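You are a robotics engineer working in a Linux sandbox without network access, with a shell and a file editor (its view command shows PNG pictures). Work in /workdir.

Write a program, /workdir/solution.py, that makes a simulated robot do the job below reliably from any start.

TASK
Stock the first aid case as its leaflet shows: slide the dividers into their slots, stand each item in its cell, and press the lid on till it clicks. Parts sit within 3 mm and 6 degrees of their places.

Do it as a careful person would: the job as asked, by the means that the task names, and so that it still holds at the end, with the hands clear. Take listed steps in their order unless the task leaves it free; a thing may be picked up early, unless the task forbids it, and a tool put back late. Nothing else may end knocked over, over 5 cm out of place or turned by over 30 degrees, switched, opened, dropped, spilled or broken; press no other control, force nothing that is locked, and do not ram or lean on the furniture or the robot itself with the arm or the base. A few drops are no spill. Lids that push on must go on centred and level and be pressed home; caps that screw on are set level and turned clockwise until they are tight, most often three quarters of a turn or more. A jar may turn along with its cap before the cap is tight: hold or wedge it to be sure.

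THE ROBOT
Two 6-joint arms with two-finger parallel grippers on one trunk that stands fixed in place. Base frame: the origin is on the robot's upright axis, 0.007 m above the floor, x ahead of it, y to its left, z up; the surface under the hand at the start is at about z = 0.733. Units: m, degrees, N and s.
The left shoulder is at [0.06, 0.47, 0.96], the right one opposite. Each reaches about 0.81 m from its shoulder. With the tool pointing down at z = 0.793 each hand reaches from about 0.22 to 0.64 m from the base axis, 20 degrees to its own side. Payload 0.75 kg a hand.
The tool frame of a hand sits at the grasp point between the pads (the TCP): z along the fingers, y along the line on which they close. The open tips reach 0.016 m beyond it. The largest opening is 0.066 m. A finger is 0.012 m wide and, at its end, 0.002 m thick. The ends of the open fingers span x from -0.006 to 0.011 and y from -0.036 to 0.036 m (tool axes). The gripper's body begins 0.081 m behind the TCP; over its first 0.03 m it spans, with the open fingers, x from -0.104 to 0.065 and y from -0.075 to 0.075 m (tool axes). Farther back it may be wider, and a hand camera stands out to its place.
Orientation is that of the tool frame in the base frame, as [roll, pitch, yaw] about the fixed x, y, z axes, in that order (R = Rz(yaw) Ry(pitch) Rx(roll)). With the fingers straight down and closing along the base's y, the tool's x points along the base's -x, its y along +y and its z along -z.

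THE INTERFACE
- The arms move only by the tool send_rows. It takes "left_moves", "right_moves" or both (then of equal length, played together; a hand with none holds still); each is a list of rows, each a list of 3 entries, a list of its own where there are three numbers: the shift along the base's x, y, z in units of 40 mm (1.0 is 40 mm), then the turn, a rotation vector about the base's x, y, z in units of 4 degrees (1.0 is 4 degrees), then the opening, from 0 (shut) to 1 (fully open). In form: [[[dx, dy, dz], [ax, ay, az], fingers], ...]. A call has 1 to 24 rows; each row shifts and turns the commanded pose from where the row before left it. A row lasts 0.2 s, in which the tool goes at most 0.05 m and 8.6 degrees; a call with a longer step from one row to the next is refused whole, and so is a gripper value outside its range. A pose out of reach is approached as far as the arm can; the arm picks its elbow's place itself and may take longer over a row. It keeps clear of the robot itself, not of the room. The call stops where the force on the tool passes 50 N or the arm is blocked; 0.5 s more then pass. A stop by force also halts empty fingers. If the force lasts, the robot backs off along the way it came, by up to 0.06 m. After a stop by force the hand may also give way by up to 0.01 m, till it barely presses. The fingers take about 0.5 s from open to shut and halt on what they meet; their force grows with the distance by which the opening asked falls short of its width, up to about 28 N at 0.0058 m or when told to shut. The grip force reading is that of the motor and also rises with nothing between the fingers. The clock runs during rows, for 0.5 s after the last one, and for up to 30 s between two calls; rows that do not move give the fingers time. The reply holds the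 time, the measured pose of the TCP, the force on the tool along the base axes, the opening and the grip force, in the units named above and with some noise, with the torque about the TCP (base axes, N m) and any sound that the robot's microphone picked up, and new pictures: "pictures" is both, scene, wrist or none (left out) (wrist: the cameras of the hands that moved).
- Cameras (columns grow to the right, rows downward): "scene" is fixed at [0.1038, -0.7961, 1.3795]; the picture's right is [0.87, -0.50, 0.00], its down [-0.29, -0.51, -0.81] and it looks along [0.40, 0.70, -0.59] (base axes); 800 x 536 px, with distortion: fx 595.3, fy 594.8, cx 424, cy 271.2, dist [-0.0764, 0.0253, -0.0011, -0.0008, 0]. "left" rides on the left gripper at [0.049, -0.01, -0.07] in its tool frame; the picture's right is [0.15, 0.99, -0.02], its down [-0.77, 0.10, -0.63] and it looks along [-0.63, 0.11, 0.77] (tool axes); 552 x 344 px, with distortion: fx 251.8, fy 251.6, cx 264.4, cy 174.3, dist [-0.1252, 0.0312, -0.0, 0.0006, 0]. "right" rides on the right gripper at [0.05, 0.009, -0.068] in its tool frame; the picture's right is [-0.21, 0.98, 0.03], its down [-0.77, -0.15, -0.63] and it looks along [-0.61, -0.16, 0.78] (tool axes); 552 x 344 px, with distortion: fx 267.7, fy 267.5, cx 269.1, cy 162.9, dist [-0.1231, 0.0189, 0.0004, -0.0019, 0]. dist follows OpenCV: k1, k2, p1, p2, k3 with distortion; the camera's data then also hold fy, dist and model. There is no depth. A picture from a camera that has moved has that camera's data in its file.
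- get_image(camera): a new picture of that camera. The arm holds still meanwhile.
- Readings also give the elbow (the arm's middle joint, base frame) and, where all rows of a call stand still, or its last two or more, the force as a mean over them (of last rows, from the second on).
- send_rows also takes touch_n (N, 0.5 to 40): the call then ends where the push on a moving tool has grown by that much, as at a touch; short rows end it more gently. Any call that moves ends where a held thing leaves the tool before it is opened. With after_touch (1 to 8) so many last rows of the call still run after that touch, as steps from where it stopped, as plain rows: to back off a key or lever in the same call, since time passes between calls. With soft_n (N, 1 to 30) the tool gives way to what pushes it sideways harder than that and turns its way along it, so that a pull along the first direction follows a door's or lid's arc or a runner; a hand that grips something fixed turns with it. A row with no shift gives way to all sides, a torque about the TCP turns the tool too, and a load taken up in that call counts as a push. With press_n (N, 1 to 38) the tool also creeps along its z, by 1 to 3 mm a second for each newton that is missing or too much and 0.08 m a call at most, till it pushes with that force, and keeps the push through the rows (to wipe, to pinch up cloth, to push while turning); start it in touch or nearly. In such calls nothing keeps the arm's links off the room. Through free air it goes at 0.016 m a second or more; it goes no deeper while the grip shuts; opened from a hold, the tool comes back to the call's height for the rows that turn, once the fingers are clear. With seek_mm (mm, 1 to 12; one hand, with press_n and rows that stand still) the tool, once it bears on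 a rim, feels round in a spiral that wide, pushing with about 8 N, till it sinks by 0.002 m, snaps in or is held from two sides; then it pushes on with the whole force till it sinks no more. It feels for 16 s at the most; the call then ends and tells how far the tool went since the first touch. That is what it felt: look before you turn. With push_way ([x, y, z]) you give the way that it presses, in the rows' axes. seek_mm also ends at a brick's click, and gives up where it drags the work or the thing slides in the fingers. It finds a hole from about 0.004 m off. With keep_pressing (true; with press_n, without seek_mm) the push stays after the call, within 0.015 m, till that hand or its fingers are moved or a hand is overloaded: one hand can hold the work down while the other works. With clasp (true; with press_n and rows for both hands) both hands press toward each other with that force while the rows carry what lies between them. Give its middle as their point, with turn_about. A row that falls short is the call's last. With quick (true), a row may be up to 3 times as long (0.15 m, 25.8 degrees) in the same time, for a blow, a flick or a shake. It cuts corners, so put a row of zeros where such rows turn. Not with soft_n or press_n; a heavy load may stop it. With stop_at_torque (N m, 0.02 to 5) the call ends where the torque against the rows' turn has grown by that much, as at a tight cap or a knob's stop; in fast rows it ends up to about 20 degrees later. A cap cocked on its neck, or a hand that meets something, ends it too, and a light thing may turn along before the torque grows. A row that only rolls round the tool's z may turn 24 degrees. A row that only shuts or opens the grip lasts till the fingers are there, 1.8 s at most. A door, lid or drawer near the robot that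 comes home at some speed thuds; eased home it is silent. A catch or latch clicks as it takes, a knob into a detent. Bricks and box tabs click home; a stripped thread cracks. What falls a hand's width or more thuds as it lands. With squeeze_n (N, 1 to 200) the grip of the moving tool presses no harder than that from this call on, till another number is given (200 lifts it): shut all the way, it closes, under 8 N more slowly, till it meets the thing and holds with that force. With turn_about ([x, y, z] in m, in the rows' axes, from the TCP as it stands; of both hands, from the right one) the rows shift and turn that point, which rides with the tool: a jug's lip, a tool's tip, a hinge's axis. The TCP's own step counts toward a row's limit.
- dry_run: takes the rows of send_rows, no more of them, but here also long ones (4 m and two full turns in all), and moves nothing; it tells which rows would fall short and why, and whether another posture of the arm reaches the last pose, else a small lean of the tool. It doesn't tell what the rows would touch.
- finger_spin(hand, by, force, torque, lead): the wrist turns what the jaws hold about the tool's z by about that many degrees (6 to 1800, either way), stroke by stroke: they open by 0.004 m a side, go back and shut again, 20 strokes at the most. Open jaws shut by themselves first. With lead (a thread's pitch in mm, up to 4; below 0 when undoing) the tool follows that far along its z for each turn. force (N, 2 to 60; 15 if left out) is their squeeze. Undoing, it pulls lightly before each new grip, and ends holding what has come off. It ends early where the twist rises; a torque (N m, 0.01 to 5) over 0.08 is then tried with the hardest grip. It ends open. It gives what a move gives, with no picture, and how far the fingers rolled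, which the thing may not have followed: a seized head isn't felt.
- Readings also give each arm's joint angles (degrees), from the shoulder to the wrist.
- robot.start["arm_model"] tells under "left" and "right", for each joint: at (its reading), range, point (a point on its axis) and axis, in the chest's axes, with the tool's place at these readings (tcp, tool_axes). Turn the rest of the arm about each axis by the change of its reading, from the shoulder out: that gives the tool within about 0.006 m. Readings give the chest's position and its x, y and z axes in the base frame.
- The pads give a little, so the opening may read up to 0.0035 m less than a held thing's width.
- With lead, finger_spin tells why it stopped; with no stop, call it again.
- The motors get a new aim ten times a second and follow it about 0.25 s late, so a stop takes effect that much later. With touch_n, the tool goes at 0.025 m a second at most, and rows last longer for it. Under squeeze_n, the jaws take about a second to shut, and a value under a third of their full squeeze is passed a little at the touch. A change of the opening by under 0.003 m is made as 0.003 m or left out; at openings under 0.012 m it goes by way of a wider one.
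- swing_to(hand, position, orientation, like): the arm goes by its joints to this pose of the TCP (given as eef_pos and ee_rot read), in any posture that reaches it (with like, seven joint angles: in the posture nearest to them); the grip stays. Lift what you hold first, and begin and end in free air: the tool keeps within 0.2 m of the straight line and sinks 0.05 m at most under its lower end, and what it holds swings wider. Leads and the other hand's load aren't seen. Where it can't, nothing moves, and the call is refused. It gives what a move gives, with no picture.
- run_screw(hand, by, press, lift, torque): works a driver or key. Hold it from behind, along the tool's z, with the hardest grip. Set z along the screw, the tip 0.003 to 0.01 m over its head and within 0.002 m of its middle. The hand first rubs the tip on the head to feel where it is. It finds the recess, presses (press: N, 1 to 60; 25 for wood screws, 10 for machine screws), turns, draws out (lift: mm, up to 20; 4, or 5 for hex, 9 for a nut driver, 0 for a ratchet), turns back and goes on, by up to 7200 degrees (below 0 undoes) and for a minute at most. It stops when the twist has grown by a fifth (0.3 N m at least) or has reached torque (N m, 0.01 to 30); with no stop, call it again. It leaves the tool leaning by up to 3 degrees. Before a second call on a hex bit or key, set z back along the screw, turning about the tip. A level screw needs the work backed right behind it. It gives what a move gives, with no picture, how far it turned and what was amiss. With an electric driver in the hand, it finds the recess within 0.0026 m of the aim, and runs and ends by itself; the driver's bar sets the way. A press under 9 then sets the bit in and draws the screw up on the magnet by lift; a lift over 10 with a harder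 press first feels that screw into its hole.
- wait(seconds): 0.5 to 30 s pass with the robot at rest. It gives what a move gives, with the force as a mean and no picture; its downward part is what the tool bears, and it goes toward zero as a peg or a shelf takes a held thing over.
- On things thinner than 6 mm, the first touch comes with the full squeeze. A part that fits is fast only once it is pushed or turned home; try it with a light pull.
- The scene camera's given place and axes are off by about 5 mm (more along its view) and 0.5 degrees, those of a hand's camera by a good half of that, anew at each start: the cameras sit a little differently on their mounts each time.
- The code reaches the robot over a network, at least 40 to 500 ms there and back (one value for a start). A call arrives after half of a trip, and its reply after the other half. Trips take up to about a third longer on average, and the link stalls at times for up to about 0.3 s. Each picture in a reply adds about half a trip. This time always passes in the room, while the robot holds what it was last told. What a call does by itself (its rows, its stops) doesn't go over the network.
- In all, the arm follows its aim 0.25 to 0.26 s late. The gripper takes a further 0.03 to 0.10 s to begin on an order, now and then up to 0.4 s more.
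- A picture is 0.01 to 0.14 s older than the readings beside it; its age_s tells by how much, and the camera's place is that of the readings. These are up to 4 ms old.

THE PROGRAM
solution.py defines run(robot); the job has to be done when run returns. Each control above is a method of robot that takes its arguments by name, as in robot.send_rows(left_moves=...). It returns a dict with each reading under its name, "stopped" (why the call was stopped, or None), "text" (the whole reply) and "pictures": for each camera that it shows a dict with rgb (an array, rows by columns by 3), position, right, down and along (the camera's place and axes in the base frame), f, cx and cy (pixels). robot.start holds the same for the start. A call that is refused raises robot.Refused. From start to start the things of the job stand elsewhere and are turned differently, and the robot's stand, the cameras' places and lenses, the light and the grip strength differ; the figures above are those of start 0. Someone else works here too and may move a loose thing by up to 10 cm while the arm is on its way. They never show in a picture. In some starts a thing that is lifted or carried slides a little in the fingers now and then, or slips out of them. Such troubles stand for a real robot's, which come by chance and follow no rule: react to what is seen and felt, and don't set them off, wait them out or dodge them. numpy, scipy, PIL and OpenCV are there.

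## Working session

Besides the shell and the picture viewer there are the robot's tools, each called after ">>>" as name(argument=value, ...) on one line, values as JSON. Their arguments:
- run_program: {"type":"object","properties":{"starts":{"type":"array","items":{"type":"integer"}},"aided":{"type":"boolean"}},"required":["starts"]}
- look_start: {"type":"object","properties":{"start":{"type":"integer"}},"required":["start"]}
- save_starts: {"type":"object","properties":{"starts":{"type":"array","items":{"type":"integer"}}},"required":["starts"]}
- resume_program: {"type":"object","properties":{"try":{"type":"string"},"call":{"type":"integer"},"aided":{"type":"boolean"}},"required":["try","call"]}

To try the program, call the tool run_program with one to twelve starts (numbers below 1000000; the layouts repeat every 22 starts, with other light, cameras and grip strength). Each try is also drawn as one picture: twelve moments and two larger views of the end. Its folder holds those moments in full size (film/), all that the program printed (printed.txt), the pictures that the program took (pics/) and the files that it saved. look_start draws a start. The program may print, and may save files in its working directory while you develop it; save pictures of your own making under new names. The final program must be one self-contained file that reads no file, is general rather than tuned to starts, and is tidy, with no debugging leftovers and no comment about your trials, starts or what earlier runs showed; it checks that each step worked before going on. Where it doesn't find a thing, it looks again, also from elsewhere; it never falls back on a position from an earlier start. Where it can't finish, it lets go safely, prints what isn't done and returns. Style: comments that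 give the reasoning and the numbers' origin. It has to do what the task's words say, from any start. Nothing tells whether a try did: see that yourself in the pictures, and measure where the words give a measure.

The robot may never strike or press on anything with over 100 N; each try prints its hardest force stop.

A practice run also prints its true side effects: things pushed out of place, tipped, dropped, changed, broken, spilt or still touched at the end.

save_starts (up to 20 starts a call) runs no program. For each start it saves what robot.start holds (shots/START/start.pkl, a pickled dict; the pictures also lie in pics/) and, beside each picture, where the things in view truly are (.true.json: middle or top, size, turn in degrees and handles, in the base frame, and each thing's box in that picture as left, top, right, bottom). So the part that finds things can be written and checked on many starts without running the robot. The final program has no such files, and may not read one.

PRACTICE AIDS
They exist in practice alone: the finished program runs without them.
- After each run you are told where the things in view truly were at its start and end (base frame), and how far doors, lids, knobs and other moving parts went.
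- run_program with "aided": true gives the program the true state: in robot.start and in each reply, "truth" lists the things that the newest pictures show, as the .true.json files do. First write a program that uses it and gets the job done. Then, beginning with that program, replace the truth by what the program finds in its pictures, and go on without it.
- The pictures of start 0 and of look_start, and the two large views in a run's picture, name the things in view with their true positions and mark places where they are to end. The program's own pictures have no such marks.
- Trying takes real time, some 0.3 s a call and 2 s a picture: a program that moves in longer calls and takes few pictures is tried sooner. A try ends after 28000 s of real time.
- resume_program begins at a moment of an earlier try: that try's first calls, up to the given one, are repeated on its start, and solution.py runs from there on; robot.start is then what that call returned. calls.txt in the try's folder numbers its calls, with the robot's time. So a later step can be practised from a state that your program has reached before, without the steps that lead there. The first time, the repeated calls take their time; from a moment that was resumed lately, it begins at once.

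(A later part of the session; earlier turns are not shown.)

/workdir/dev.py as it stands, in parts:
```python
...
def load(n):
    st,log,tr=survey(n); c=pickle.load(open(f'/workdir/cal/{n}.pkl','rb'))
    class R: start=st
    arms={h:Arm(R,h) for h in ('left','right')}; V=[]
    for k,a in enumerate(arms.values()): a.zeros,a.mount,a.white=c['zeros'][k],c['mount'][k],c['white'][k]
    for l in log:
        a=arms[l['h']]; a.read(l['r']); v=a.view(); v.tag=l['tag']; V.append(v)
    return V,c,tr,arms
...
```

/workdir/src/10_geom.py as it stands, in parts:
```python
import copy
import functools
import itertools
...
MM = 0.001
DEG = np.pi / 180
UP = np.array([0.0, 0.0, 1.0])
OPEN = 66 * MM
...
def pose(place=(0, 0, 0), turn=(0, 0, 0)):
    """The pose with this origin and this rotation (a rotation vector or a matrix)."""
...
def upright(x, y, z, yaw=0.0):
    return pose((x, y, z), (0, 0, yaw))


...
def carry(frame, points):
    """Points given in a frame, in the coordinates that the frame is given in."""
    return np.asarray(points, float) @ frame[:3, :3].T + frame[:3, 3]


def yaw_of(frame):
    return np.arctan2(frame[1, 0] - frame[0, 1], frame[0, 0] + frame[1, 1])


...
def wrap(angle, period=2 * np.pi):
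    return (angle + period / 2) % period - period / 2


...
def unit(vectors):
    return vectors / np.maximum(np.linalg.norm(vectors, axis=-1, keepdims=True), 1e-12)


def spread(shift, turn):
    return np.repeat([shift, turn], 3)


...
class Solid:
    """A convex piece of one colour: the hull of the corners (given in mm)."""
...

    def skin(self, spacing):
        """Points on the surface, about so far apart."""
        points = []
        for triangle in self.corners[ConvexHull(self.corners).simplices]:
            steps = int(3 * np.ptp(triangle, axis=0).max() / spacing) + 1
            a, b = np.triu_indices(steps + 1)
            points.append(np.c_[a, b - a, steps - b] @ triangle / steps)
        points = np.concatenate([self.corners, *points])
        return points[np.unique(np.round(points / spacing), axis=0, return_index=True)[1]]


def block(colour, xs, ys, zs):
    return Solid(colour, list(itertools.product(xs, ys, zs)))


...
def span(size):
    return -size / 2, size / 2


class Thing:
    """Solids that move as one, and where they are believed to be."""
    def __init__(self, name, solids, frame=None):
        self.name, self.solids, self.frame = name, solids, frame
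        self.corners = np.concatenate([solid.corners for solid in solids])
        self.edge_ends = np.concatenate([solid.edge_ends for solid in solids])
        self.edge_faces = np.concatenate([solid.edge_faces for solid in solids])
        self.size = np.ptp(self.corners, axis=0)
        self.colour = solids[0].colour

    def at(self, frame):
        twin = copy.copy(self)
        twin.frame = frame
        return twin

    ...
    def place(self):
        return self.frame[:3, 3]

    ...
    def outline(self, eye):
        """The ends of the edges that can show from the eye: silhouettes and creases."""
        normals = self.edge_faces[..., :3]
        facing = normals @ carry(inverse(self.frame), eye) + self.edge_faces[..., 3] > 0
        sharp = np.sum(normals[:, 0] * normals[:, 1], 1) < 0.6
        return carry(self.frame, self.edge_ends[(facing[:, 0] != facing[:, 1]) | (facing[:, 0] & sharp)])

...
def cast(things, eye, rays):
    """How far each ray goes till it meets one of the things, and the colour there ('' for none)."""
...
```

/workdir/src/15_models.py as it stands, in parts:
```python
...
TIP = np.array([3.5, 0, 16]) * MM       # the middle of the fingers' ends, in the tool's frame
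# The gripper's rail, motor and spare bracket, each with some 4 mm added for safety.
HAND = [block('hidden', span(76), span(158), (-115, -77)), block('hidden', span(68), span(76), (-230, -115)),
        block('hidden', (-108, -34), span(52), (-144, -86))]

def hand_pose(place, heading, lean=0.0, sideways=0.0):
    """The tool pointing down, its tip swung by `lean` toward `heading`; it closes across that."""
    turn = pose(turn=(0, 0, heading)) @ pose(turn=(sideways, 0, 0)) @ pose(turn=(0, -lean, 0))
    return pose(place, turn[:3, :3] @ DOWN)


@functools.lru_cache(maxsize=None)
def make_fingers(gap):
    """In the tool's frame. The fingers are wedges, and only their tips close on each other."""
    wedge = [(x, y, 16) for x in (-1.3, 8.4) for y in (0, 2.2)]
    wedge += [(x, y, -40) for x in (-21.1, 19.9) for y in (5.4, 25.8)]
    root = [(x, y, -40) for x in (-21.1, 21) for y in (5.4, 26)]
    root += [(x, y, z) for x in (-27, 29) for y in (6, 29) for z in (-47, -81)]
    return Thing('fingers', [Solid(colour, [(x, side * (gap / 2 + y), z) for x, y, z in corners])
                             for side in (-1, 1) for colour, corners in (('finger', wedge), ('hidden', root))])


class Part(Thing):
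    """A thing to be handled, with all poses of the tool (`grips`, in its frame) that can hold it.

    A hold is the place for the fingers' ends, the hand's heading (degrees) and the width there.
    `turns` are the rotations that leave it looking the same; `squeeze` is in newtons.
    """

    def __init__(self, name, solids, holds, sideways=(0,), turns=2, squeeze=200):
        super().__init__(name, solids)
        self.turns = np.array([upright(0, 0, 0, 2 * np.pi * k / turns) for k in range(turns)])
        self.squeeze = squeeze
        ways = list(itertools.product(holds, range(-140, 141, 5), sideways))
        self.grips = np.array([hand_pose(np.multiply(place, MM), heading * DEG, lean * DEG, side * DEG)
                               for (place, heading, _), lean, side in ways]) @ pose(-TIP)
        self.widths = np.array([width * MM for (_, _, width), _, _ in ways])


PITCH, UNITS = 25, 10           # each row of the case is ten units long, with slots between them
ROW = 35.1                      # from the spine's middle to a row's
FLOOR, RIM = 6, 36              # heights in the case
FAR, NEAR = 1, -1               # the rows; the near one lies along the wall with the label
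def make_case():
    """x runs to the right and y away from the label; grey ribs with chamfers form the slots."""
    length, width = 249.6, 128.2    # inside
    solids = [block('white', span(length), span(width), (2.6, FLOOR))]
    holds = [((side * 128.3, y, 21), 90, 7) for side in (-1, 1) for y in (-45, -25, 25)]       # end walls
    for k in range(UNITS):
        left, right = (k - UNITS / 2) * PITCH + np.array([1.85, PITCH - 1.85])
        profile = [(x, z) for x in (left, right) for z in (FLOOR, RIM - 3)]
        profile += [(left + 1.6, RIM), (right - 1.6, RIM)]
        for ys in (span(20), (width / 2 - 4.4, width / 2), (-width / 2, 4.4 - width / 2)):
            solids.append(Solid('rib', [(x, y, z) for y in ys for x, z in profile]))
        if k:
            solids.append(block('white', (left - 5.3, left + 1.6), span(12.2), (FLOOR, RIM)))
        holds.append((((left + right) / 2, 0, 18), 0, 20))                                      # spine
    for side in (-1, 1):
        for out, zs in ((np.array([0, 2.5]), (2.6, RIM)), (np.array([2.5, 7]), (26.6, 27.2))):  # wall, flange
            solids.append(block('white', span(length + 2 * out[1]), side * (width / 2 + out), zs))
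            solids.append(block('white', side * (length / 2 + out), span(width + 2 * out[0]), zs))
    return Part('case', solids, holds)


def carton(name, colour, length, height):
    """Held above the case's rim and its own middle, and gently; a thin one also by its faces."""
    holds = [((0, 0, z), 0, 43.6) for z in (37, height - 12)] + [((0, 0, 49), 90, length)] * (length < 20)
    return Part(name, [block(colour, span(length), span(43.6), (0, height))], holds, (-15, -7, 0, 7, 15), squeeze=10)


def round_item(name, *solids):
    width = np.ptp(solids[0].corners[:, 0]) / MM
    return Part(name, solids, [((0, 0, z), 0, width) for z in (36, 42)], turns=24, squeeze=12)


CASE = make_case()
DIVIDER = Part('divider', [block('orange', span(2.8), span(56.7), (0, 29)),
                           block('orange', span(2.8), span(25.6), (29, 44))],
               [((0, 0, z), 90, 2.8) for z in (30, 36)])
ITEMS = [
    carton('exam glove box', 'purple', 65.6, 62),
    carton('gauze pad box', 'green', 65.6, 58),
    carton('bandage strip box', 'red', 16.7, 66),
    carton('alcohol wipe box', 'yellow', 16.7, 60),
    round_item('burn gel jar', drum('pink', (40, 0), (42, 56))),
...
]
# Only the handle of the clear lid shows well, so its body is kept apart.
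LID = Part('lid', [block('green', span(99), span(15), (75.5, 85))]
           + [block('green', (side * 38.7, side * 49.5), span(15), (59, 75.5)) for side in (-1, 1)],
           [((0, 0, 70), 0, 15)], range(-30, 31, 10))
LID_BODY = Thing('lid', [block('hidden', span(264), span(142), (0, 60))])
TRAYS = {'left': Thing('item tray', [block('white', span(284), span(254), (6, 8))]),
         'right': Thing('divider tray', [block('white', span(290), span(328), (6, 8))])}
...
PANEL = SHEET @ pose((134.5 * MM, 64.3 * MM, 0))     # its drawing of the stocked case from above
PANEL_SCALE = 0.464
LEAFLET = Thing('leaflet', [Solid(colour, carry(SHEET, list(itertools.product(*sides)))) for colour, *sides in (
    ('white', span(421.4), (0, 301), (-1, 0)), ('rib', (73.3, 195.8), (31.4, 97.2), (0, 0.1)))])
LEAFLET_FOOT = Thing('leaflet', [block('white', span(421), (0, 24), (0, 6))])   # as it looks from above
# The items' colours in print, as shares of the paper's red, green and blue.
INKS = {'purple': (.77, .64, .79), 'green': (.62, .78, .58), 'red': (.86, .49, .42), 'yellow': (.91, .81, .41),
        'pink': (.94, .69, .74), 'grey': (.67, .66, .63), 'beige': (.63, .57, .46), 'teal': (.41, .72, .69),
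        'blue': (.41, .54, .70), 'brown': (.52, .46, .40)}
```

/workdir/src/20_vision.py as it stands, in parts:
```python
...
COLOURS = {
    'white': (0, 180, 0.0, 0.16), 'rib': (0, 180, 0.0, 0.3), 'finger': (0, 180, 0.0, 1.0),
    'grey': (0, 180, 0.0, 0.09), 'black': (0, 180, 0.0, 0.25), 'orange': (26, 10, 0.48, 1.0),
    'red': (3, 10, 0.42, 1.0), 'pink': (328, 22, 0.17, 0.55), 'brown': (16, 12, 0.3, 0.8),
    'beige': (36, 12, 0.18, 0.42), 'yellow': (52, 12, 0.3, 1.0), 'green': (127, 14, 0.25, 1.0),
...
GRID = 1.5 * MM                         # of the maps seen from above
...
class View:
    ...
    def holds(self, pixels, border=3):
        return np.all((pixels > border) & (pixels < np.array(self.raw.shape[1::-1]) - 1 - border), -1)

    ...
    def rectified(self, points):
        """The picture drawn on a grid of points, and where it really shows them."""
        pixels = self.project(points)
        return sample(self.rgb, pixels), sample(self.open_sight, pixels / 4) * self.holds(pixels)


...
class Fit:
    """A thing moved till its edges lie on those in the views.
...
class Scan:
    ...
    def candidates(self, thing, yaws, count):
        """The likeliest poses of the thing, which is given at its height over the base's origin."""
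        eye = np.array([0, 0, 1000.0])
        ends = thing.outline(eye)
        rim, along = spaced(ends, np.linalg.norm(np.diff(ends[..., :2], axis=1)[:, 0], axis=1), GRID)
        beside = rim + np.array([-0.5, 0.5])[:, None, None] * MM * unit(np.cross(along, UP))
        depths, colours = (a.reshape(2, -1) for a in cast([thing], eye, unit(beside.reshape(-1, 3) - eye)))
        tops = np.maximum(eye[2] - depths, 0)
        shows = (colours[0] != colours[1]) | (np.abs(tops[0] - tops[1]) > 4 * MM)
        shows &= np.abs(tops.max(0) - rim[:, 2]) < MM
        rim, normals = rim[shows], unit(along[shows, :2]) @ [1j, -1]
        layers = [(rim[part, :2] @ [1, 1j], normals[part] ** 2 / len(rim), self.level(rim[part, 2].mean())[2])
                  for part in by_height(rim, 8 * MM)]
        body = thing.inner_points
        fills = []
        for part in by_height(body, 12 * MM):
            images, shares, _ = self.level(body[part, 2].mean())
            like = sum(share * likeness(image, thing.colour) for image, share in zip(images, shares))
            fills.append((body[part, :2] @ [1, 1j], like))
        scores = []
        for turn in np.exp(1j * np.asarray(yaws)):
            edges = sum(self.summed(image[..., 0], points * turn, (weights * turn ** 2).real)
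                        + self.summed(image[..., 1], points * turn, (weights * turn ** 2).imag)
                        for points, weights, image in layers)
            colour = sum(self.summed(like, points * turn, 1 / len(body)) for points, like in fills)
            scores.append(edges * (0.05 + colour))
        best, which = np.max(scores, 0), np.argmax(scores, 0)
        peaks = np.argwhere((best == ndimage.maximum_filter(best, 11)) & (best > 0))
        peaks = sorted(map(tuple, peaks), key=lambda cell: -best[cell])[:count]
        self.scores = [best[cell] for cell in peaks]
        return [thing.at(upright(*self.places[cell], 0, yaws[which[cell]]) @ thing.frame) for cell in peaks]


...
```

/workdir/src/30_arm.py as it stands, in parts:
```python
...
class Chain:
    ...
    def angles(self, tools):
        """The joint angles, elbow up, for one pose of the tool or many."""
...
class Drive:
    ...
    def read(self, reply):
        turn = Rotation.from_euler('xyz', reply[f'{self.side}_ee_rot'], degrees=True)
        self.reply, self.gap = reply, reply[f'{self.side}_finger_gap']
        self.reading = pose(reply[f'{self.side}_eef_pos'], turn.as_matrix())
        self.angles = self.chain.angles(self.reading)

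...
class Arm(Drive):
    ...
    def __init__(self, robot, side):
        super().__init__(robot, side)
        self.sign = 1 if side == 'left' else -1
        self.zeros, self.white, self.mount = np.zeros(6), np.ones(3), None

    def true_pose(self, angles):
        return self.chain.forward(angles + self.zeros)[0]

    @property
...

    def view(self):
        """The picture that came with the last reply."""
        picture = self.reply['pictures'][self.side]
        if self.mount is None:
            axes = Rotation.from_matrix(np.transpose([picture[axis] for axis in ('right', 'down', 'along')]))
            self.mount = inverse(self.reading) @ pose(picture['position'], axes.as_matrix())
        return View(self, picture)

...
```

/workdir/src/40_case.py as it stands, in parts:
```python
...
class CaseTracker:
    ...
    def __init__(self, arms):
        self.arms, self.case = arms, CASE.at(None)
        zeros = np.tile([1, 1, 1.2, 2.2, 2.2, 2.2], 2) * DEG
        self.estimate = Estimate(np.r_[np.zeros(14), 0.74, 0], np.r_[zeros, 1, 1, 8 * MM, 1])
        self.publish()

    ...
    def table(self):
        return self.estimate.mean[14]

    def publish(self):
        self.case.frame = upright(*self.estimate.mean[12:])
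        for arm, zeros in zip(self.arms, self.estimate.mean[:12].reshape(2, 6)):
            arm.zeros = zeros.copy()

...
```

View /workdir/v/a.png

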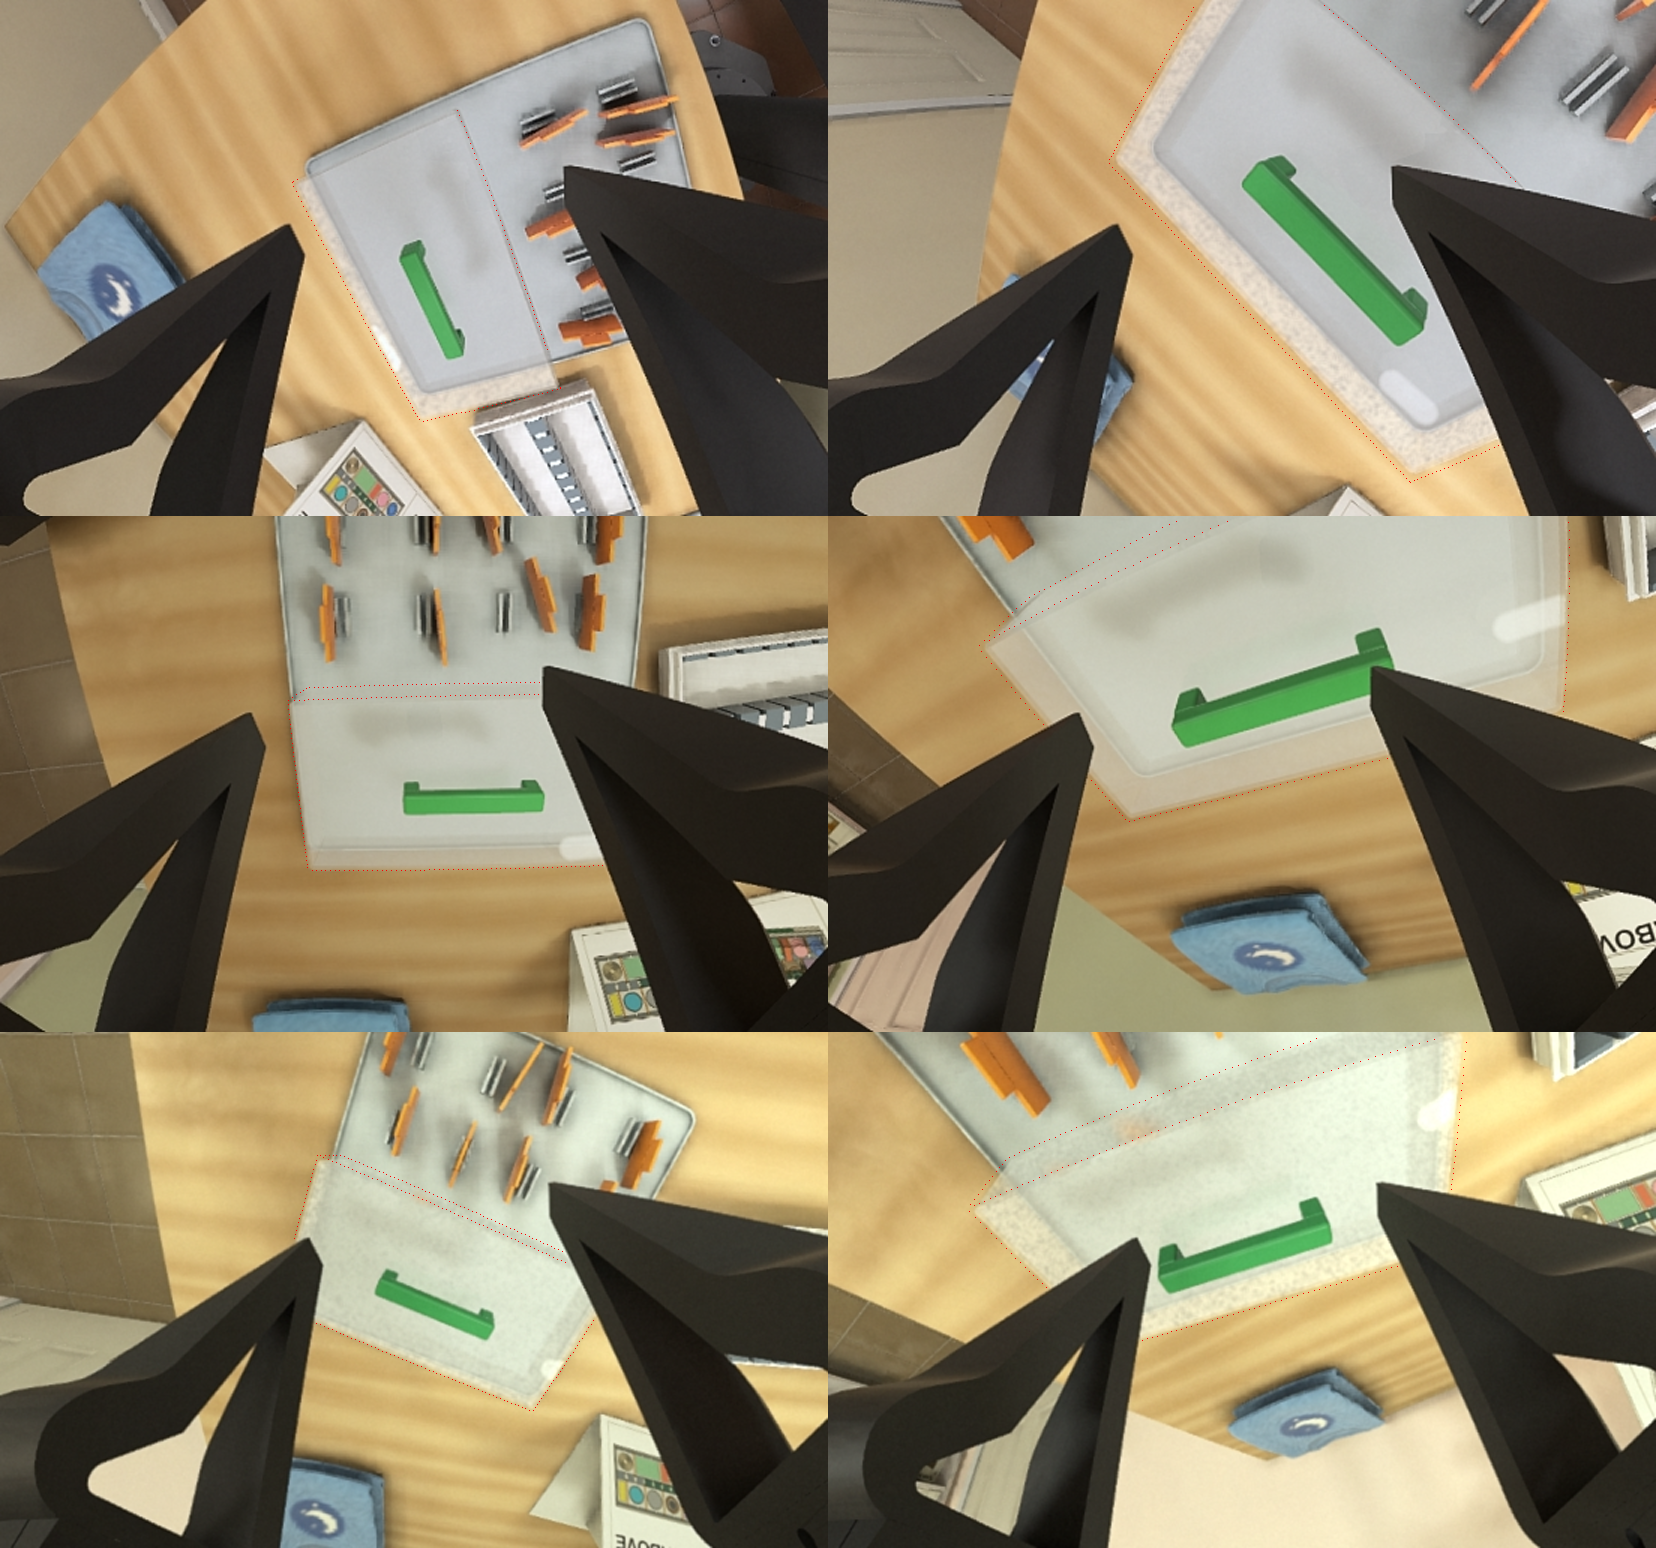

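```bash
cd /workdir
python3 - <<'E'
s=open('/workdir/src/15_models.py').read()
a=s.index('# Only the handle'); b=s.index('TRAYS =')
s=s[:a]+'''LID = Part('lid', [block('green', span(99), span(15), (75.5, 85))]
           + [block('green', (side * 38.7, side * 49.5), span(15), (58.3, 75.5)) for side in (-1, 1)]
           + [block('clear', span(262.4), span(140), (0, 58.3))], [((0, 0, 70), 0, 15)], range(-30, 31, 10))
LID.sign = Thing('lid', LID.solids[:3])
'''+s[b:]
s=s.replace("LEAFLET_FOOT = Thing('leaflet', [block('white', span(421), (0, 24), (0, 6))])   # as it looks from above","LEAFLET.sign = Thing('leaflet', [block('white', span(421), (0, 24), (0, 6))])")
s=s.replace('''# The items' colours in print''','''# Till they have been seen, things may stand anywhere round the case, and the leaflet behind it.
UNSEEN = Thing('unseen', [block('hidden', span(1400), span(700), (0, 95)),
                          Solid('hidden', [(x, y, z) for x in span(560) for y, z in ((100, 0), (250, 270), (400, 0))])])
# The items' colours in print''')
open('/workdir/src/15_models.py','w').write(s)
s=open('/workdir/src/10_geom.py').read()
s=s.replace('''        self.colour = solids[0].colour
''','''        self.colour = solids[0].colour
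        self.sign = self        # the shape by which it is spotted from above
''')
s=s.replace("import copy\n","import collections\nimport copy\n")
open('/workdir/src/10_geom.py','w').write(s)
s=open('/workdir/src/20_vision.py').read()
s=s.replace("""'finger': (0, 180, 0.0, 1.0),
""","""'finger': (0, 180, 0.0, 1.0),
    'clear': (0, 180, 0.0, 0.35),
""")
s=s.replace('''        eye = np.array([0, 0, 1000.0])
        ends = thing.outline(eye)''','''        eye, sign = 1000 * UP, thing.sign.at(thing.frame)
        ends = sign.outline(eye)''').replace("cast([thing], eye, unit(beside","cast([sign], eye, unit(beside").replace("body = thing.inner_points","body = sign.inner_points")
s=s.replace("self.scores = [best[cell] for cell in peaks]","self.scores = [best[cell] for cell in peaks]  #DEV")
open('/workdir/src/20_vision.py','w').write(s)
s=open('/workdir/src/30_arm.py').read()
s=s.replace('''        self.zeros, self.white, self.mount = np.zeros(6), np.ones(3), None
''','''        self.zeros, self.white, self.mount = np.zeros(6), np.ones(3), None
        self.home = hand_pose((0.30, self.sign * 0.48, 1.05), 0, -22 * DEG)     # high and aside
        self.held = None                                                        # in the tool's frame
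        self.view()
''')
s=s.replace('''    def view(self):
''','''    def skin(self, gap):
        """Points on the hand with its fingers so far apart, and on what it holds."""
        fingers = skin_of(tuple(make_fingers(0).solids[2:3]), 3 * MM), skin_of(tuple(make_fingers(0).solids[3:]), 7 * MM)
        finger = np.concatenate(fingers) + [0, gap / 2, 0]
        points = [finger, finger * [1, -1, 1], skin_of(HAND, 12 * MM), carry(self.mount, skin_of(CAMERA, 6 * MM))]
        if self.held:
            points.append(carry(self.held.frame, skin_of(tuple(self.held.solids), 10 * MM)))
        return np.concatenate(points)

    def view(self):
''')
open('/workdir/src/30_arm.py','w').write(s)
s=open('/workdir/src/15_models.py').read()
s=s.replace('''HAND = [block('hidden', span(76), span(158), (-115, -77)), block('hidden', span(68), span(76), (-230, -115)),
        block('hidden', (-108, -34), span(52), (-144, -86))]''','''HAND = (block('hidden', span(76), span(158), (-115, -77)), block('hidden', span(68), span(76), (-230, -115)),
        block('hidden', (-108, -34), span(52), (-144, -86)))
CAMERA = (block('hidden', span(28), span(26), (-24, 2)),)      # in its own frame''')
open('/workdir/src/15_models.py','w').write(s)
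s=open('/workdir/src/10_geom.py').read()
a=s.index('    def skin(self'); b=s.index('\ndef block(')
s=s[:a]+'''
@functools.lru_cache(maxsize=None)
def skin_of(solids, spacing):
    """Points on the solids' surfaces, about so far apart."""
    points = [solid.corners for solid in solids]
    for solid in solids:
        for triangle in solid.corners[ConvexHull(solid.corners).simplices]:
            steps = int(3 * np.ptp(triangle, axis=0).max() / spacing) + 1
            a, b = np.triu_indices(steps + 1)
            points.append(np.c_[a, b - a, steps - b] @ triangle / steps)
    points = np.concatenate(points)
    return points[np.unique(np.round(points / spacing), axis=0, return_index=True)[1]]

'''+s[b:]
s=s.replace("self.name, self.solids, self.frame = name, solids, frame","self.name, self.solids, self.frame = name, tuple(solids), frame")
open('/workdir/src/10_geom.py','w').write(s)
s=open('/workdir/src/30_arm.py').read()
s=s.replace('''        fingers = skin_of(tuple(make_fingers(0).solids[2:3]), 3 * MM), skin_of(tuple(make_fingers(0).solids[3:]), 7 * MM)
        finger = np.concatenate(fingers) + [0, gap / 2, 0]
''','''        wedge, root = make_fingers(0).solids[2:]
        finger = np.r_[skin_of((wedge,), 3 * MM), skin_of((root,), 7 * MM)] + [0, gap / 2, 0]
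''').replace("tuple(self.held.solids)","self.held.solids")
open('/workdir/src/30_arm.py','w').write(s)
s=open('/workdir/src/40_case.py').read()
s=s.replace("self.arms, self.case = arms, CASE.at(None)","self.arms = arms").replace("self.case.frame = upright(*self.estimate.mean[12:])","self.case = CASE.at(upright(*self.estimate.mean[12:]))")
s=s.replace("np.r_[np.zeros(14), 0.74, 0]","np.r_[np.zeros(12), 0.5, 0.08, 0.74, -90 * DEG]")
open('/workdir/src/40_case.py','w').write(s)
E
cat > src/45_plan.py <<'E'


# ----------------------------------------------------------------------------
# Planning: what the hand would touch, how to hold a part, and where to put the case
# ----------------------------------------------------------------------------

class Terrain:
    """The heights of all that stands on the table. The hand comes from above, so that is enough."""

    CORNER, CELLS = np.array([0.0, -0.85]), (640, 1130)
    MARGINS = GRID * np.array([1, 2, 4, 8, 16])

    def __init__(self, ground, things):
        heights = np.full(self.CELLS, ground, np.float32)
        for window, tops in map(self.patch, things):
            heights[window] = np.maximum(heights[window], tops)
        self.levels = []
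        for growth in np.diff(self.MARGINS, prepend=0):
            disc = cv2.getStructuringElement(cv2.MORPH_ELLIPSE, (2 * round(growth / GRID) + 1,) * 2)
            heights = cv2.dilate(heights, disc) + np.float32(growth)
            self.levels.append(heights.ravel())

    @classmethod
    def cells(cls, points):
        return np.clip(((points[..., :2] - cls.CORNER) / GRID + 0.5).astype(int), 0, np.subtract(cls.CELLS, 1))

    @classmethod
    @functools.lru_cache(maxsize=64)
    def patch(cls, thing):
        cells = cls.cells(carry(thing.frame, thing.corners))
        window = tuple(map(slice, cells.min(0), cells.max(0) + 1))
        places = np.moveaxis(np.mgrid[window], 0, -1) * GRID + cls.CORNER - thing.place[:2]
        rays = unit(np.dstack([places, np.full(places.shape[:2], -1000)]).reshape(-1, 3))
        eye = thing.place + 1000 * UP
        return window, (eye[2] - cast([thing], eye, rays)[0]).reshape(places.shape[:2])

    def clearance(self, frames, points):
        """For each frame, the widest of the margins by which all these points of it stay clear."""
        frames = np.reshape(frames, (-1, 4, 4)).astype(np.float32)
        moved = (points.astype(np.float32) @ frames[:, :3, :3].swapaxes(1, 2) + frames[:, None, :3, 3]).reshape(-1, 3)
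        cells, near = self.cells(moved) @ [self.CELLS[1], 1], np.arange(len(moved))
        out = np.full(len(frames), self.MARGINS[-1])
        for heights, less in zip(self.levels[::-1], [*self.MARGINS[-2::-1], 0]):
            near = near[moved[near, 2] < heights[cells[near]]]
            out[near // len(points)] = less
        return out


def effort(arm, tools):
    """How awkward each pose of the tool is; infinite out of reach. Upright holds are the surest."""
    lean, sideways = np.arctan2(-tools[..., 2, 0], -tools[..., 2, 2]), np.arcsin(np.clip(tools[..., 2, 1], -1, 1))
    out = np.full(lean.shape, np.inf)
    fair = (np.abs(lean) < 53 * DEG) & (np.abs(sideways) < 35 * DEG)
    if fair.any():
        slack, roll = arm.chain.slack(tools[fair]), arm.chain.angles(tools[fair])[:, 5]
        out[fair] = np.where(slack > 0, np.exp(-np.abs(slack) / (6 * DEG)) + 0.3 * (roll / np.pi) ** 2, np.inf)
    return out + (lean / (40 * DEG)) ** 2 + (sideways / (20 * DEG)) ** 2


Move = collections.namedtuple('Move', 'cost arm thing grip opening goal')
PLAY = 11 * MM      # by which the fingers are wider apart than what they go round


def plan_move(arm, thing, goals, terrain):
    """The easiest grip that both takes the thing where it is and puts it at one of the goals."""
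    ends = [thing.frame @ thing.turns, (np.reshape(goals, (-1, 1, 4, 4)) @ thing.turns).reshape(-1, 4, 4)]
    tools = [frames[:, None] @ thing.grips for frames in ends]
    costs = [effort(arm, poses) for poses in tools]
    openings = np.minimum(thing.widths + PLAY, OPEN)
    for poses, cost in zip(tools, costs):
        usable = np.isfinite(cost) & np.isfinite(costs[0].min(0) + costs[1].min(0))
        for opening in np.unique(openings):
            chosen = usable & (openings == opening)
            with np.errstate(divide='ignore'):
                cost[chosen] += 2 * MM / terrain.clearance(poses[chosen], arm.skin(opening))
    totals = costs[0].min(0) + costs[1].min(0) + thing.drawbacks
    best = totals.argmin()
    origin, goal = (frames[cost[:, best].argmin()] for frames, cost in zip(ends, costs))
    return Move(totals[best], arm, thing.at(origin), thing.grips[best], openings[best], goal)


def part_way(origin, goals, share):
    """Upright poses that lie by this share on the way from the origin to each goal."""
    yaws = yaw_of(origin) + share * wrap(np.arctan2(goals[..., 1, 0], goals[..., 0, 0]) - yaw_of(origin))
    out = origin + share * (goals - origin)
    out[..., :3, :3] = Rotation.from_rotvec(yaws[..., None] * UP).as_matrix()
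    return out


def plan_station(case, tasks, terrain, trays):
    """Where to slide the case so that the tasks (arm, part, seat) are easiest; None if nowhere.

    The shoulders are so far apart that the far slots are mostly out of the right arm's reach.
    The trays stand on the table, so all that lies between them is table too.
    """
    steps = np.arange(-0.24, 0.25, 0.012)
    frames = np.array([upright(*case.place, yaw_of(case.frame) + turn) for turn in np.arange(-30, 91, 6) * DEG])
    frames = frames[:, None].repeat(len(steps) ** 2, 1)
    frames[..., :2, 3] += list(itertools.product(steps, steps))
    frames = frames.reshape(-1, 4, 4)
    rim = skin_of((block('hidden', span(264), span(142), (2, 3)),), 12 * MM)
    rim = rim[np.any(np.abs(rim[:, :2]) > [0.125, 0.064], 1)]
    borders = ConvexHull(np.concatenate([carry(tray.frame, tray.corners)[:, :2] for tray in (*trays, case)])).equations

    def overhang(points):
        moved = points @ frames[:, :2, :3].swapaxes(1, 2) + frames[:, None, :2, 3]
        return (moved @ borders[:, :2].T + borders[:, 2]).max((1, 2))

    frames = frames[overhang(np.zeros((1, 3))) < -0.055]       # its weight stays well over the table
    room = min(3 * MM, terrain.clearance(case.frame, rim)[0])
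    for share in (1, 0.8, 0.6, 0.4, 0.2):
        frames = frames[terrain.clearance(part_way(case.frame, frames, share), rim) >= max(room, share * 3 * MM)]
    costs = 4 * MM / terrain.clearance(frames, rim) + (np.maximum(overhang(rim), 0) / 0.05) ** 2
    costs += 2 * np.linalg.norm(frames[:, :3, 3] - case.place, axis=1)
    efforts = [least_effort(frames, *task) for task in tasks]
    costs += np.mean(efforts, 0) + np.max(efforts, 0)
    return frames[costs.argmin()] if np.isfinite(costs).any() else None


def least_effort(frames, arm, part, seat):
    """For each of these poses of the case, the effort of the easiest grip on the seated part."""
    grips = part.grips[part.plain]
    tools = (seat @ part.turns[::len(part.turns) // 2, None] @ grips).reshape(-1, 4, 4)
    return effort(arm, frames[:, None] @ tools).min(1)
E
python3 - <<'E'
s=open('/workdir/src/15_models.py').read()
a=s.index('class Part'); b=s.index('PITCH, UNITS')
s=s[:a]+'''class Part(Thing):
    """A thing to be handled, with all poses of the tool (`grips`, in its frame) that can hold it.

    A hold is the place for the fingers' ends, the hand's heading (degrees), the width there, and
    how much less it is liked than the best. The hand may lean in each, also `sideways`.
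    `turns` are the rotations that leave the part looking the same; `squeeze` is in newtons.
    """

    def __init__(self, name, solids, holds, sideways=(0,), turns=2, squeeze=200):
        super().__init__(name, solids)
        self.turns = np.array([upright(0, 0, 0, 2 * np.pi * k / turns) for k in range(turns)])
        self.squeeze = squeeze
        ways = np.array([(*place, *rest, lean, side) for place, *rest in holds
                         for lean in range(-140, 141, 5) for side in sideways])
        self.grips = np.array([hand_pose(way[:3] * MM, *way[[3, 6, 7]] * DEG) for way in ways]) @ pose(-TIP)
        self.widths, self.drawbacks = ways[:, 4] * MM, ways[:, 5]
        self.plain = (ways[:, 5] == 0) & np.isin(ways[:, 6], (0, 15, 25, 35, 40, 45, 50)) & (ways[:, 7] % 10 == 0)


'''+s[b:]
s=s.replace("((side * 128.3, y, 21), 90, 7) for","((side * 128.3, y, 21), 90, 7, 1.5) for").replace("0, 18), 0, 20))                                      # spine","0, 18), 0, 20, abs(k - 4.5) / 4))                    # spine")
s=s.replace("holds = [((0, 0, z), 0, 43.6) for z in (37, height - 12)] + [((0, 0, 49), 90, length)] * (length < 20)","holds = [((0, 0, 37), 0, 43.6, 0), ((0, 0, height - 12), 0, 43.6, 0.4)]\n    holds += [((0, 0, 49), 90, length, 0.6)] * (length < 20)")
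s=s.replace("[((0, 0, z), 0, width) for z in (36, 42)]","[((0, 0, 37), 0, width, 0), ((0, 0, 43), 0, width, 0.4)]")
s=s.replace("[((0, 0, z), 90, 2.8) for z in (30, 36)]","[((0, 0, 30), 90, 2.8, 0), ((0, 0, 36), 90, 2.8, 0.4)]").replace("[((0, 0, 70), 0, 15)]","[((0, 0, 70), 0, 15, 0)]")
open('/workdir/src/15_models.py','w').write(s)
E
cat > src/42_leaflet.py <<'E'


# ----------------------------------------------------------------------------
# The leaflet
# ----------------------------------------------------------------------------

def seat_at(row, units):
    """The pose, in the case, of a part whose middle is so many units from the row's left end."""
    return pose(np.array([(units - UNITS / 2) * PITCH, row * ROW, FLOOR]) * MM)


def read_drawing(view, leaflet):
    """The dividers and the items, each with its seat, from the drawing; None if it isn't clear.

    The items fill both rows from end to end, so the order is sought whose colours fit best.
    """
    def shade(xs, ys):
        points = np.stack(np.meshgrid(xs, ys, 0.0), -1)[:, :, 0] * PANEL_SCALE
        rgb, shown = view.rectified(carry(leaflet.frame @ PANEL, points))
        return rgb.mean((0, 1)) if shown.min() > 0.9 else np.full(3, np.nan)

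    paper = shade(np.linspace(-0.12, 0.12, 25), [-0.088, 0.088])
    lengths = {item.name: int(np.ceil(item.size[0] / MM / PITCH)) for item in ITEMS}

    @functools.lru_cache(maxsize=None)
    def cell(item, filled):
        row, first = (FAR, NEAR)[filled // UNITS], filled % UNITS
        last = first + lengths[item.name]
        seat, steps = seat_at(row, (first + last) / 2), np.linspace(-0.31, 0.31, 9)
        ink = shade(seat[0, 3] + steps * item.size[0], seat[1, 3] + steps * item.size[1]) / paper
        misfit = np.sum((ink - INKS[item.colour]) ** 2) if last <= UNITS else np.inf
        return misfit, ((item, seat),) + ((DIVIDER, seat_at(row, last)),) * (last < UNITS)

    @functools.lru_cache(maxsize=None)
    def best(items, filled):
        orders = [(cell(item, filled), best(items - {item}, filled + lengths[item.name])) for item in items]
        return min(((one[0] + rest[0], one[1] + rest[1]) for one, rest in orders),
                   key=lambda order: order[0], default=(0, ()))

    misfit, seats = best(frozenset(ITEMS), 0)
    note('leaflet misfit %.3f' % misfit)  #DEV
    return sorted(seats, key=lambda entry: entry[0] is not DIVIDER) if misfit < 0.2 else None
E
cat > t_plan.py <<'E'
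from dev import *
import dev; dev.note=lambda *a:print(*a,end=' ')
L=pickle.load(open('cal/leaflets.pkl','rb')); P={p.name:p for p in ITEMS+[LID]}; P['case divider']=DIVIDER
for n in map(int,sys.argv[1:]):
    V,c,tr,arms=load(n); z=c['case'][2,3]; T=pickle.load(open(f'cal/trays{n}.pkl','rb')); trays=[TRAYS[h].at(upright(*T[h][:2,3],z,yaw_of(T[h]))) for h in T]
    loose=[P[t[0]].at(t[1]) for t in pickle.load(open(f'cal/things{n}.pkl','rb')) if t[3]>.5]
    print(n,end=': ')
    for v in V:
        if v.tag=='leaflet':
            r=read_drawing(v,Fit(LEAFLET.at(L[n]),[v],(),np.diag(spread(3*MM,.5*DEG)),(3,2)).thing)
            if r: seats=r; print(''.join(p.colour[:2] for p,s in r[8:]),end=' ')
    try: seats
    except NameError: continue
    t0=time.time(); case=CASE.at(c['case']); fix=trays+[LEAFLET.at(L[n])]; ter=Terrain(z-.1,fix+loose); t1=time.time()
    tasks=[(arms['right' if p is DIVIDER else 'left'],p,s) for p,s in seats]+[(arms['right'],LID,pose((0,0,.027)))]
    S=plan_station(case,tasks,ter,trays); t2=time.time()
    if S is None: print('NONE'); continue
    print('\n  ',S[:2,3],'%.0f'%(yaw_of(S)/DEG),np.array([least_effort(S[None],*t)[0] for t in tasks]).round(1),'%.1f %.1f'%(t1-t0,t2-t1))
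    ter=Terrain(z,fix+loose); print('   case',[('%.1f'%m.cost,(m.grip[:2,3]*1000).round()) for m in (plan_move(a,case,[S],ter) for a in arms.values())],end=' ')
    t0=time.time(); out=[]
    for a,p,s in tasks:
        ms=[plan_move(a,t,[S@s],Terrain(z,fix+[x for x in loose if x is not t]+[CASE.at(S)])).cost for t in loose if t.name==p.name and (p is not DIVIDER or s is tasks[0][2])]
        if ms: out.append(np.array(ms).round(1))
    print(*out,'%.1fs'%(time.time()-t0))
E
export OMP_NUM_THREADS=1 OPENBLAS_NUM_THREADS=1; (python3 t_plan.py 7 5 6 9 10 12 > /tmp/o1 2>&1 &  python3 t_plan.py 7 13 14 18 21 22 > /tmp/o2 2>&1; wait); tail -20 /tmp/o1; tail -16 /tmp/o2
```

```text
7: leaflet misfit nan leaflet misfit nan 5: leaflet misfit nan leaflet misfit nan 6: leaflet misfit nan leaflet misfit nan 9: leaflet misfit 0.024 pubrgrteyeblpiregrbe leaflet misfit nan NONE
10: leaflet misfit 0.027 pubrgrteyeblpiregrbe leaflet misfit nan 
   [0.33 0.01] -89 [0.6 0.2 0.1 0.  0.5 0.1 0.1 0.  0.  0.1 0.2 0.4 0.7 0.  0.  0.  0.1 0.3 0. ] 0.1 1.8
   case [('1.1', array([-13.,   0.])), ('0.9', array([-12.,   0.]))] [1.2 1.2 1.4 1.2 1.3 1.2] [0.6] [0.3] [0.5] [1.] [1.8] [0.5] [0.3] [0.8] [0.5] [0.9] [0.3] 1.9s
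12: leaflet misfit nan leaflet misfit nan 
   [0.44 0.11] -34 [2.  1.9 1.9 2.2 0.7 0.6 0.6 0.6 0.  0.  0.1 0.2 0.4 0.  0.  0.  0.2 0.4 2.8] 0.0 1.1
   case [('0.7', array([-10.,   0.])), ('3.5', array([128., -49.]))] [4.5 4.2 3.9 4.4 4.  4.1 4.  4.2] [0.5] [0.4] [0.4] [0.7] [1.3] [0.4] [0.7] [0.8] [1.3] 1.8s
7: leaflet misfit nan leaflet misfit nan 13: leaflet misfit nan leaflet misfit nan 14: leaflet misfit 0.032 pubrgrteyeblpiregrbe leaflet misfit nan 
   [0.45 0.05] -36 [1.  1.  1.  1.1 0.3 0.3 0.3 0.3 0.  0.1 0.2 0.5 1.  0.  0.  0.2 0.3 1.  1.2] 0.1 1.5
   case [('2.2', array([-128.,  -43.])), ('inf', array([-128.,  -37.]))] [2.2 2.2 2.5 2.2 2.6 2.1 2.2 2.2] [0.8] [0.4] [1.] [1.5] [2.8] [0.7] [1.1] [1.3] [2.4] 1.5s
18: leaflet misfit nan leaflet misfit nan 
   [0.37 0.03] -69 [0.8 0.4 0.2 0.2 0.4 0.2 0.1 0.  0.  0.  0.2 0.3 0.6 0.  0.  0.  0.2 0.4 0.2] 0.1 1.4
   case [('0.6', array([-10.,   0.])), ('2.9', array([128., -47.]))] [1.6 1.7 1.9 2.1 1.9 1.7 1.7 1.7] [0.5] [0.4] [0.6] [1.1] [1.8] [0.4] [0.4] [0.7] [0.7] [1.6] [0.9] 1.9s
21: leaflet misfit nan leaflet misfit nan 
   [0.37 0.15] -23 [1.8 1.8 2.  2.4 0.6 0.6 0.6 0.7 0.  0.  0.  0.  0.  0.  0.  0.  0.  0.1 2.7] 0.1 0.6
   case [('0.5', array([-9.,  0.])), ('inf', array([-128.,  -37.]))] [4.1 3.7 3.6 3.6 3.9 3.6 3.8 3.7] [1.2] [0.6] [0.4] [0.4] [1.] [0.4] [0.5] [0.9] [0.6] [5.1] 1.8s
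22: leaflet misfit nan leaflet misfit nan 
   [0.31 0.01] -92 [0.5 0.2 0.1 0.  0.6 0.1 0.1 0.  0.  0.  0.2 0.3 0.6 0.  0.  0.  0.1 0.2 0. ] 0.0 1.5
   case [('1.2', array([-37.,   0.])), ('1.6', array([-62.,   0.]))] [1.2 0.9 1.2 0.9 0.9 0.9 1.  1. ] [0.5] [0.4] [0.5] [0.9] [1.7] [0.5] [0.7] [0.6] [0.8] 1.7s
```

```bash
cd /workdir && python3 - <<'E'
s=open('/workdir/src/45_plan.py').read()
a=s.index("    rim = skin_of((block"); b=s.index("    borders = Convex")
s=s[:a]+'''    # The outline is taken 9 mm too small, since the case may start all but touching a tray.
    rim = np.array([(x, y, 3 * MM) for x in np.linspace(-0.119, 0.119, 21) for y in np.linspace(-0.058, 0.058, 11)
                    if abs(x) > 0.118 or abs(y) > 0.057])
'''+s[b:]
a=s.index("    room = min(3"); b=s.index("    efforts = [least")
s=s[:a]+'''    frames = frames[terrain.clearance(frames, rim) > 0]
    rooms = np.array([terrain.clearance(part_way(case.frame, frames, share), rim) for share in np.linspace(0.15, 1, 6)])
    frames, rooms = frames[rooms.all(0)], rooms[:, rooms.all(0)]
    costs = np.mean((9 * MM / rooms) ** 2, 0) + (np.maximum(overhang(rim), 0) / 0.04) ** 2
    costs += 2 * np.linalg.norm(frames[:, :3, 3] - case.place, axis=1)
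'''+s[b:]
open('/workdir/src/45_plan.py','w').write(s)
s=open('/workdir/src/42_leaflet.py').read()
s=s.replace("return rgb.mean((0, 1)) if shown.min() > 0.9 else np.full(3, np.nan)","return rgb[shown > 0.9].mean(0) if shown.mean() > 0.7 else np.full(3, np.nan)")
open('/workdir/src/42_leaflet.py','w').write(s)
E
sed -i 's/^import dev; dev.note.*/import dev; dev.note=lambda *a:0/' t_plan.py
export OMP_NUM_THREADS=1 OPENBLAS_NUM_THREADS=1; (python3 t_plan.py 9 4 5 6 7 8 11 12 > /tmp/o1 2>&1 &  python3 t_plan.py 14 13 15 16 17 19 20  > /tmp/o2 2>&1; wait); tail -24 /tmp/o1; tail -21 /tmp/o2
```

```text
9: pubrgrteyeblpiregrbe 
   [ 0.41 -0.06] -50 [0.2 0.2 0.2 0.2 0.  0.  0.  0.  0.1 0.2 0.6 1.3 2.4 0.  0.2 0.3 0.9 2.2 0.1] 0.1 1.7
   case [('2.9', array([-128.,  -46.])), ('1.4', array([-38.,   0.]))] [0.8 0.5 0.5 0.8 0.6 0.6 0.6 0.5] [0.7] [1.3] [1.8] [3.2] [4.8] [0.7] [0.8] [2.5] [4.6] [0.3] 1.6s
4: 
   [0.42 0.03] -45 [0.7 0.6 0.5 0.5 0.2 0.2 0.2 0.2 0.  0.1 0.2 0.5 0.9 0.  0.  0.1 0.2 0.8 0.7] 0.0 2.8
   case [('0.8', array([-12.,   0.])), ('2.1', array([128., -43.]))] [1.8 1.9 1.9 1.6 1.9 1.9] [0.5] [0.4] [0.8] [1.6] [2.3] [0.6] [0.3] [0.7] [1.] [2.2] 1.8s
5: 
   [0.49 0.03] -38 [1.1 1.1 1.2 1.4 0.3 0.3 0.3 0.5 0.  0.2 0.5 1.  1.8 0.  0.2 0.3 0.6 1.8 1.5] 0.1 2.4
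   case [('2.6', array([-128.,  -46.])), ('2.6', array([128., -47.]))] [2.4 2.3 2.4 2.8 2.6 2.5 2.8 2.7] [1.4] [0.6] [1.7] [2.5] [4.8] [0.5] [1.4] [2.5] [3.7] [2.7] 1.4s
6: 
   [0.38 0.08] -26 [0.9 0.9 1.  1.1 0.2 0.2 0.2 0.3 0.  0.  0.  0.1 0.2 0.  0.  0.  0.1 0.3 1.1] 0.0 2.1
   case [('0.6', array([-10.,   0.])), ('2.5', array([128., -46.]))] [2.1 1.9 2.  1.8 2.3 2.  2. ] [0.7] [0.3] [0.5] [0.7] [1.] [0.3] [0.5] [0.7] [0.9] 1.9s
7: 
   [0.37 0.06] -30 [0.6 0.6 0.6 0.7 0.2 0.2 0.2 0.2 0.  0.  0.  0.2 0.2 0.  0.  0.  0.1 0.3 0.6] 0.1 2.3
   case [('0.6', array([-10.,   0.])), ('2.8', array([128., -27.]))] [1.5 1.4 1.2 1.2 1.4 1.2 1.3] [0.5] [0.3] [0.4] [0.6] [0.9] [0.3] [0.6] [0.8] [1.] [1.] 2.0s
8: 
   [0.46 0.03] -39 [1.  0.9 1.  1.  0.3 0.2 0.2 0.3 0.  0.2 0.3 0.7 1.3 0.  0.1 0.2 0.5 1.2 1.2] 0.1 2.4
   case [('2.1', array([-128.,  -43.])), ('2.5', array([128., -46.]))] [2.1 2.2 2.2 2.1 2.2 2.2 2.3 2.2] [1.2] [0.6] [0.9] [2.] [3.] [0.5] [1.2] [1.4] [2.8] [2.4] 1.7s
11: pubrgrteyeblpiregrbe pubrgrteyeblpiregrbe 
   [0.42 0.04] -45 [0.8 0.6 0.5 0.5 0.2 0.2 0.2 0.2 0.  0.  0.2 0.4 0.8 0.  0.  0.1 0.2 0.7 0.7] 0.0 2.2
   case [('1.3', array([-37.,   0.])), ('2.0', array([128., -43.]))] [1.8 1.8 1.8 1.8 1.8 1.9 1.8] [0.6] [0.4] [0.7] [1.5] [2.2] [0.8] [0.3] [0.7] [1.5] [2.1] 2.1s
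12: 
   [0.45 0.09] -28 [1.4 1.6 1.8 2.4 0.5 0.5 0.5 0.7 0.  0.  0.1 0.3 0.5 0.  0.  0.1 0.2 0.6 2.4] 0.0 2.2
   case [('0.7', array([-10.,   0.])), ('3.6', array([128., -50.]))] [3.4 3.1 3.  3.  3.  3.  3.1 3.2] [0.5] [0.4] [0.4] [0.9] [1.6] [0.4] [0.8] [0.9] [1.7] 1.9s
14: pubrgrteyeblpiregrbe 
   [0.44 0.05] -30 [0.9 0.9 1.  1.2 0.2 0.2 0.2 0.3 0.  0.  0.2 0.5 0.8 0.  0.  0.2 0.3 1.  1.1] 0.1 2.4
   case [('2.2', array([-128.,  -43.])), ('inf', array([-128.,  -37.]))] [1.9 1.9 2.3 1.8 2.3 1.8 1.8 1.9] [0.8] [0.3] [1.] [1.3] [2.4] [0.7] [1.] [1.2] [2.3] 1.6s
13: pubrgrteyeblpiregrbe pubrgrteyeblpiregrbe 
   [0.37 0.14] -26 [1.9 1.8 1.9 2.3 0.6 0.6 0.6 0.6 0.  0.  0.  0.  0.1 0.  0.  0.  0.  0.1 2.5] 0.1 1.8
   case [('0.5', array([-9.,  0.])), ('inf', array([-128.,  -37.]))] [4.1 3.8 4.5 4.2 3.7 3.8 4.2] [0.5] [0.4] [0.3] [0.4] [1.] [0.3] [0.9] [0.7] [1.4] [5.] 1.9s
15: 
   [0.34 0.05] -66 [0.9 0.4 0.2 0.2 0.4 0.2 0.2 0.  0.  0.  0.1 0.2 0.3 0.  0.  0.  0.1 0.2 0.2] 0.1 2.3
   case [('0.6', array([-10.,   0.])), ('2.9', array([128., -46.]))] [1.9 2.  2.3 2.  1.8 1.9 2.3 2.5] [0.5] [0.4] [0.5] [0.7] [1.3] [0.6] [0.5] [0.6] [0.8] [0.9] 1.7s
16: 
   [0.39 0.06] -56 [1.1 0.7 0.5 0.4 0.5 0.3 0.2 0.1 0.  0.  0.1 0.2 0.5 0.  0.  0.  0.2 0.4 0.5] 0.1 1.6
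   case [('0.6', array([-10.,   0.])), ('2.4', array([128., -44.]))] [2.4 2.4 2.3 3.  2.2 2.4 2.4 2.4] [1.2] [0.4] [0.5] [1.] [1.7] [0.4] [0.9] [0.7] [1.6] [1.1] 1.8s
17: 
   [0.45 0.04] -36 [1.  1.  1.  1.1 0.3 0.2 0.3 0.3 0.  0.1 0.2 0.6 1.1 0.  0.1 0.2 0.5 1.2 1.2] 0.1 2.4
   case [('2.1', array([-128.,  -43.])), ('2.4', array([128., -46.]))] [2.1 2.1 2.2 2.3 2.1 2.1 2.2 2.1] [0.6] [0.4] [0.8] [1.8] [2.8] [0.7] [1.3] [1.5] [2.8] [2.4] 1.6s
19: 
   [0.39 0.01] -85 [1.2 0.4 0.2 0.1 0.8 0.3 0.2 0.  0.  0.2 0.3 0.7 1.3 0.  0.  0.1 0.2 0.6 0.2] 0.1 1.8
   case [('1.8', array([-63.,   0.])), ('1.4', array([-62.,   0.]))] [2.1 2.3 2.4 2.1 2.1 2.1 2.8 2.3] [0.5] [0.5] [0.8] [1.6] [0.4] [0.7] [0.9] [1.6] [0.4] 1.6s
20: 
   [0.41 0.03] -44 [0.6 0.5 0.5 0.5 0.2 0.2 0.2 0.2 0.  0.  0.2 0.4 0.7 0.  0.  0.1 0.2 0.7 0.5] 0.1 2.2
   case [('1.5', array([-38.,   0.])), ('2.0', array([128., -43.]))] [3.1 3.1 2.  1.5 2.3 1.5 1.5 1.6] [0.8] [0.5] [0.7] [1.4] [2.1] [0.5] [0.6] [1.1] [0.8] [2.2] [0.9] 2.3s
```

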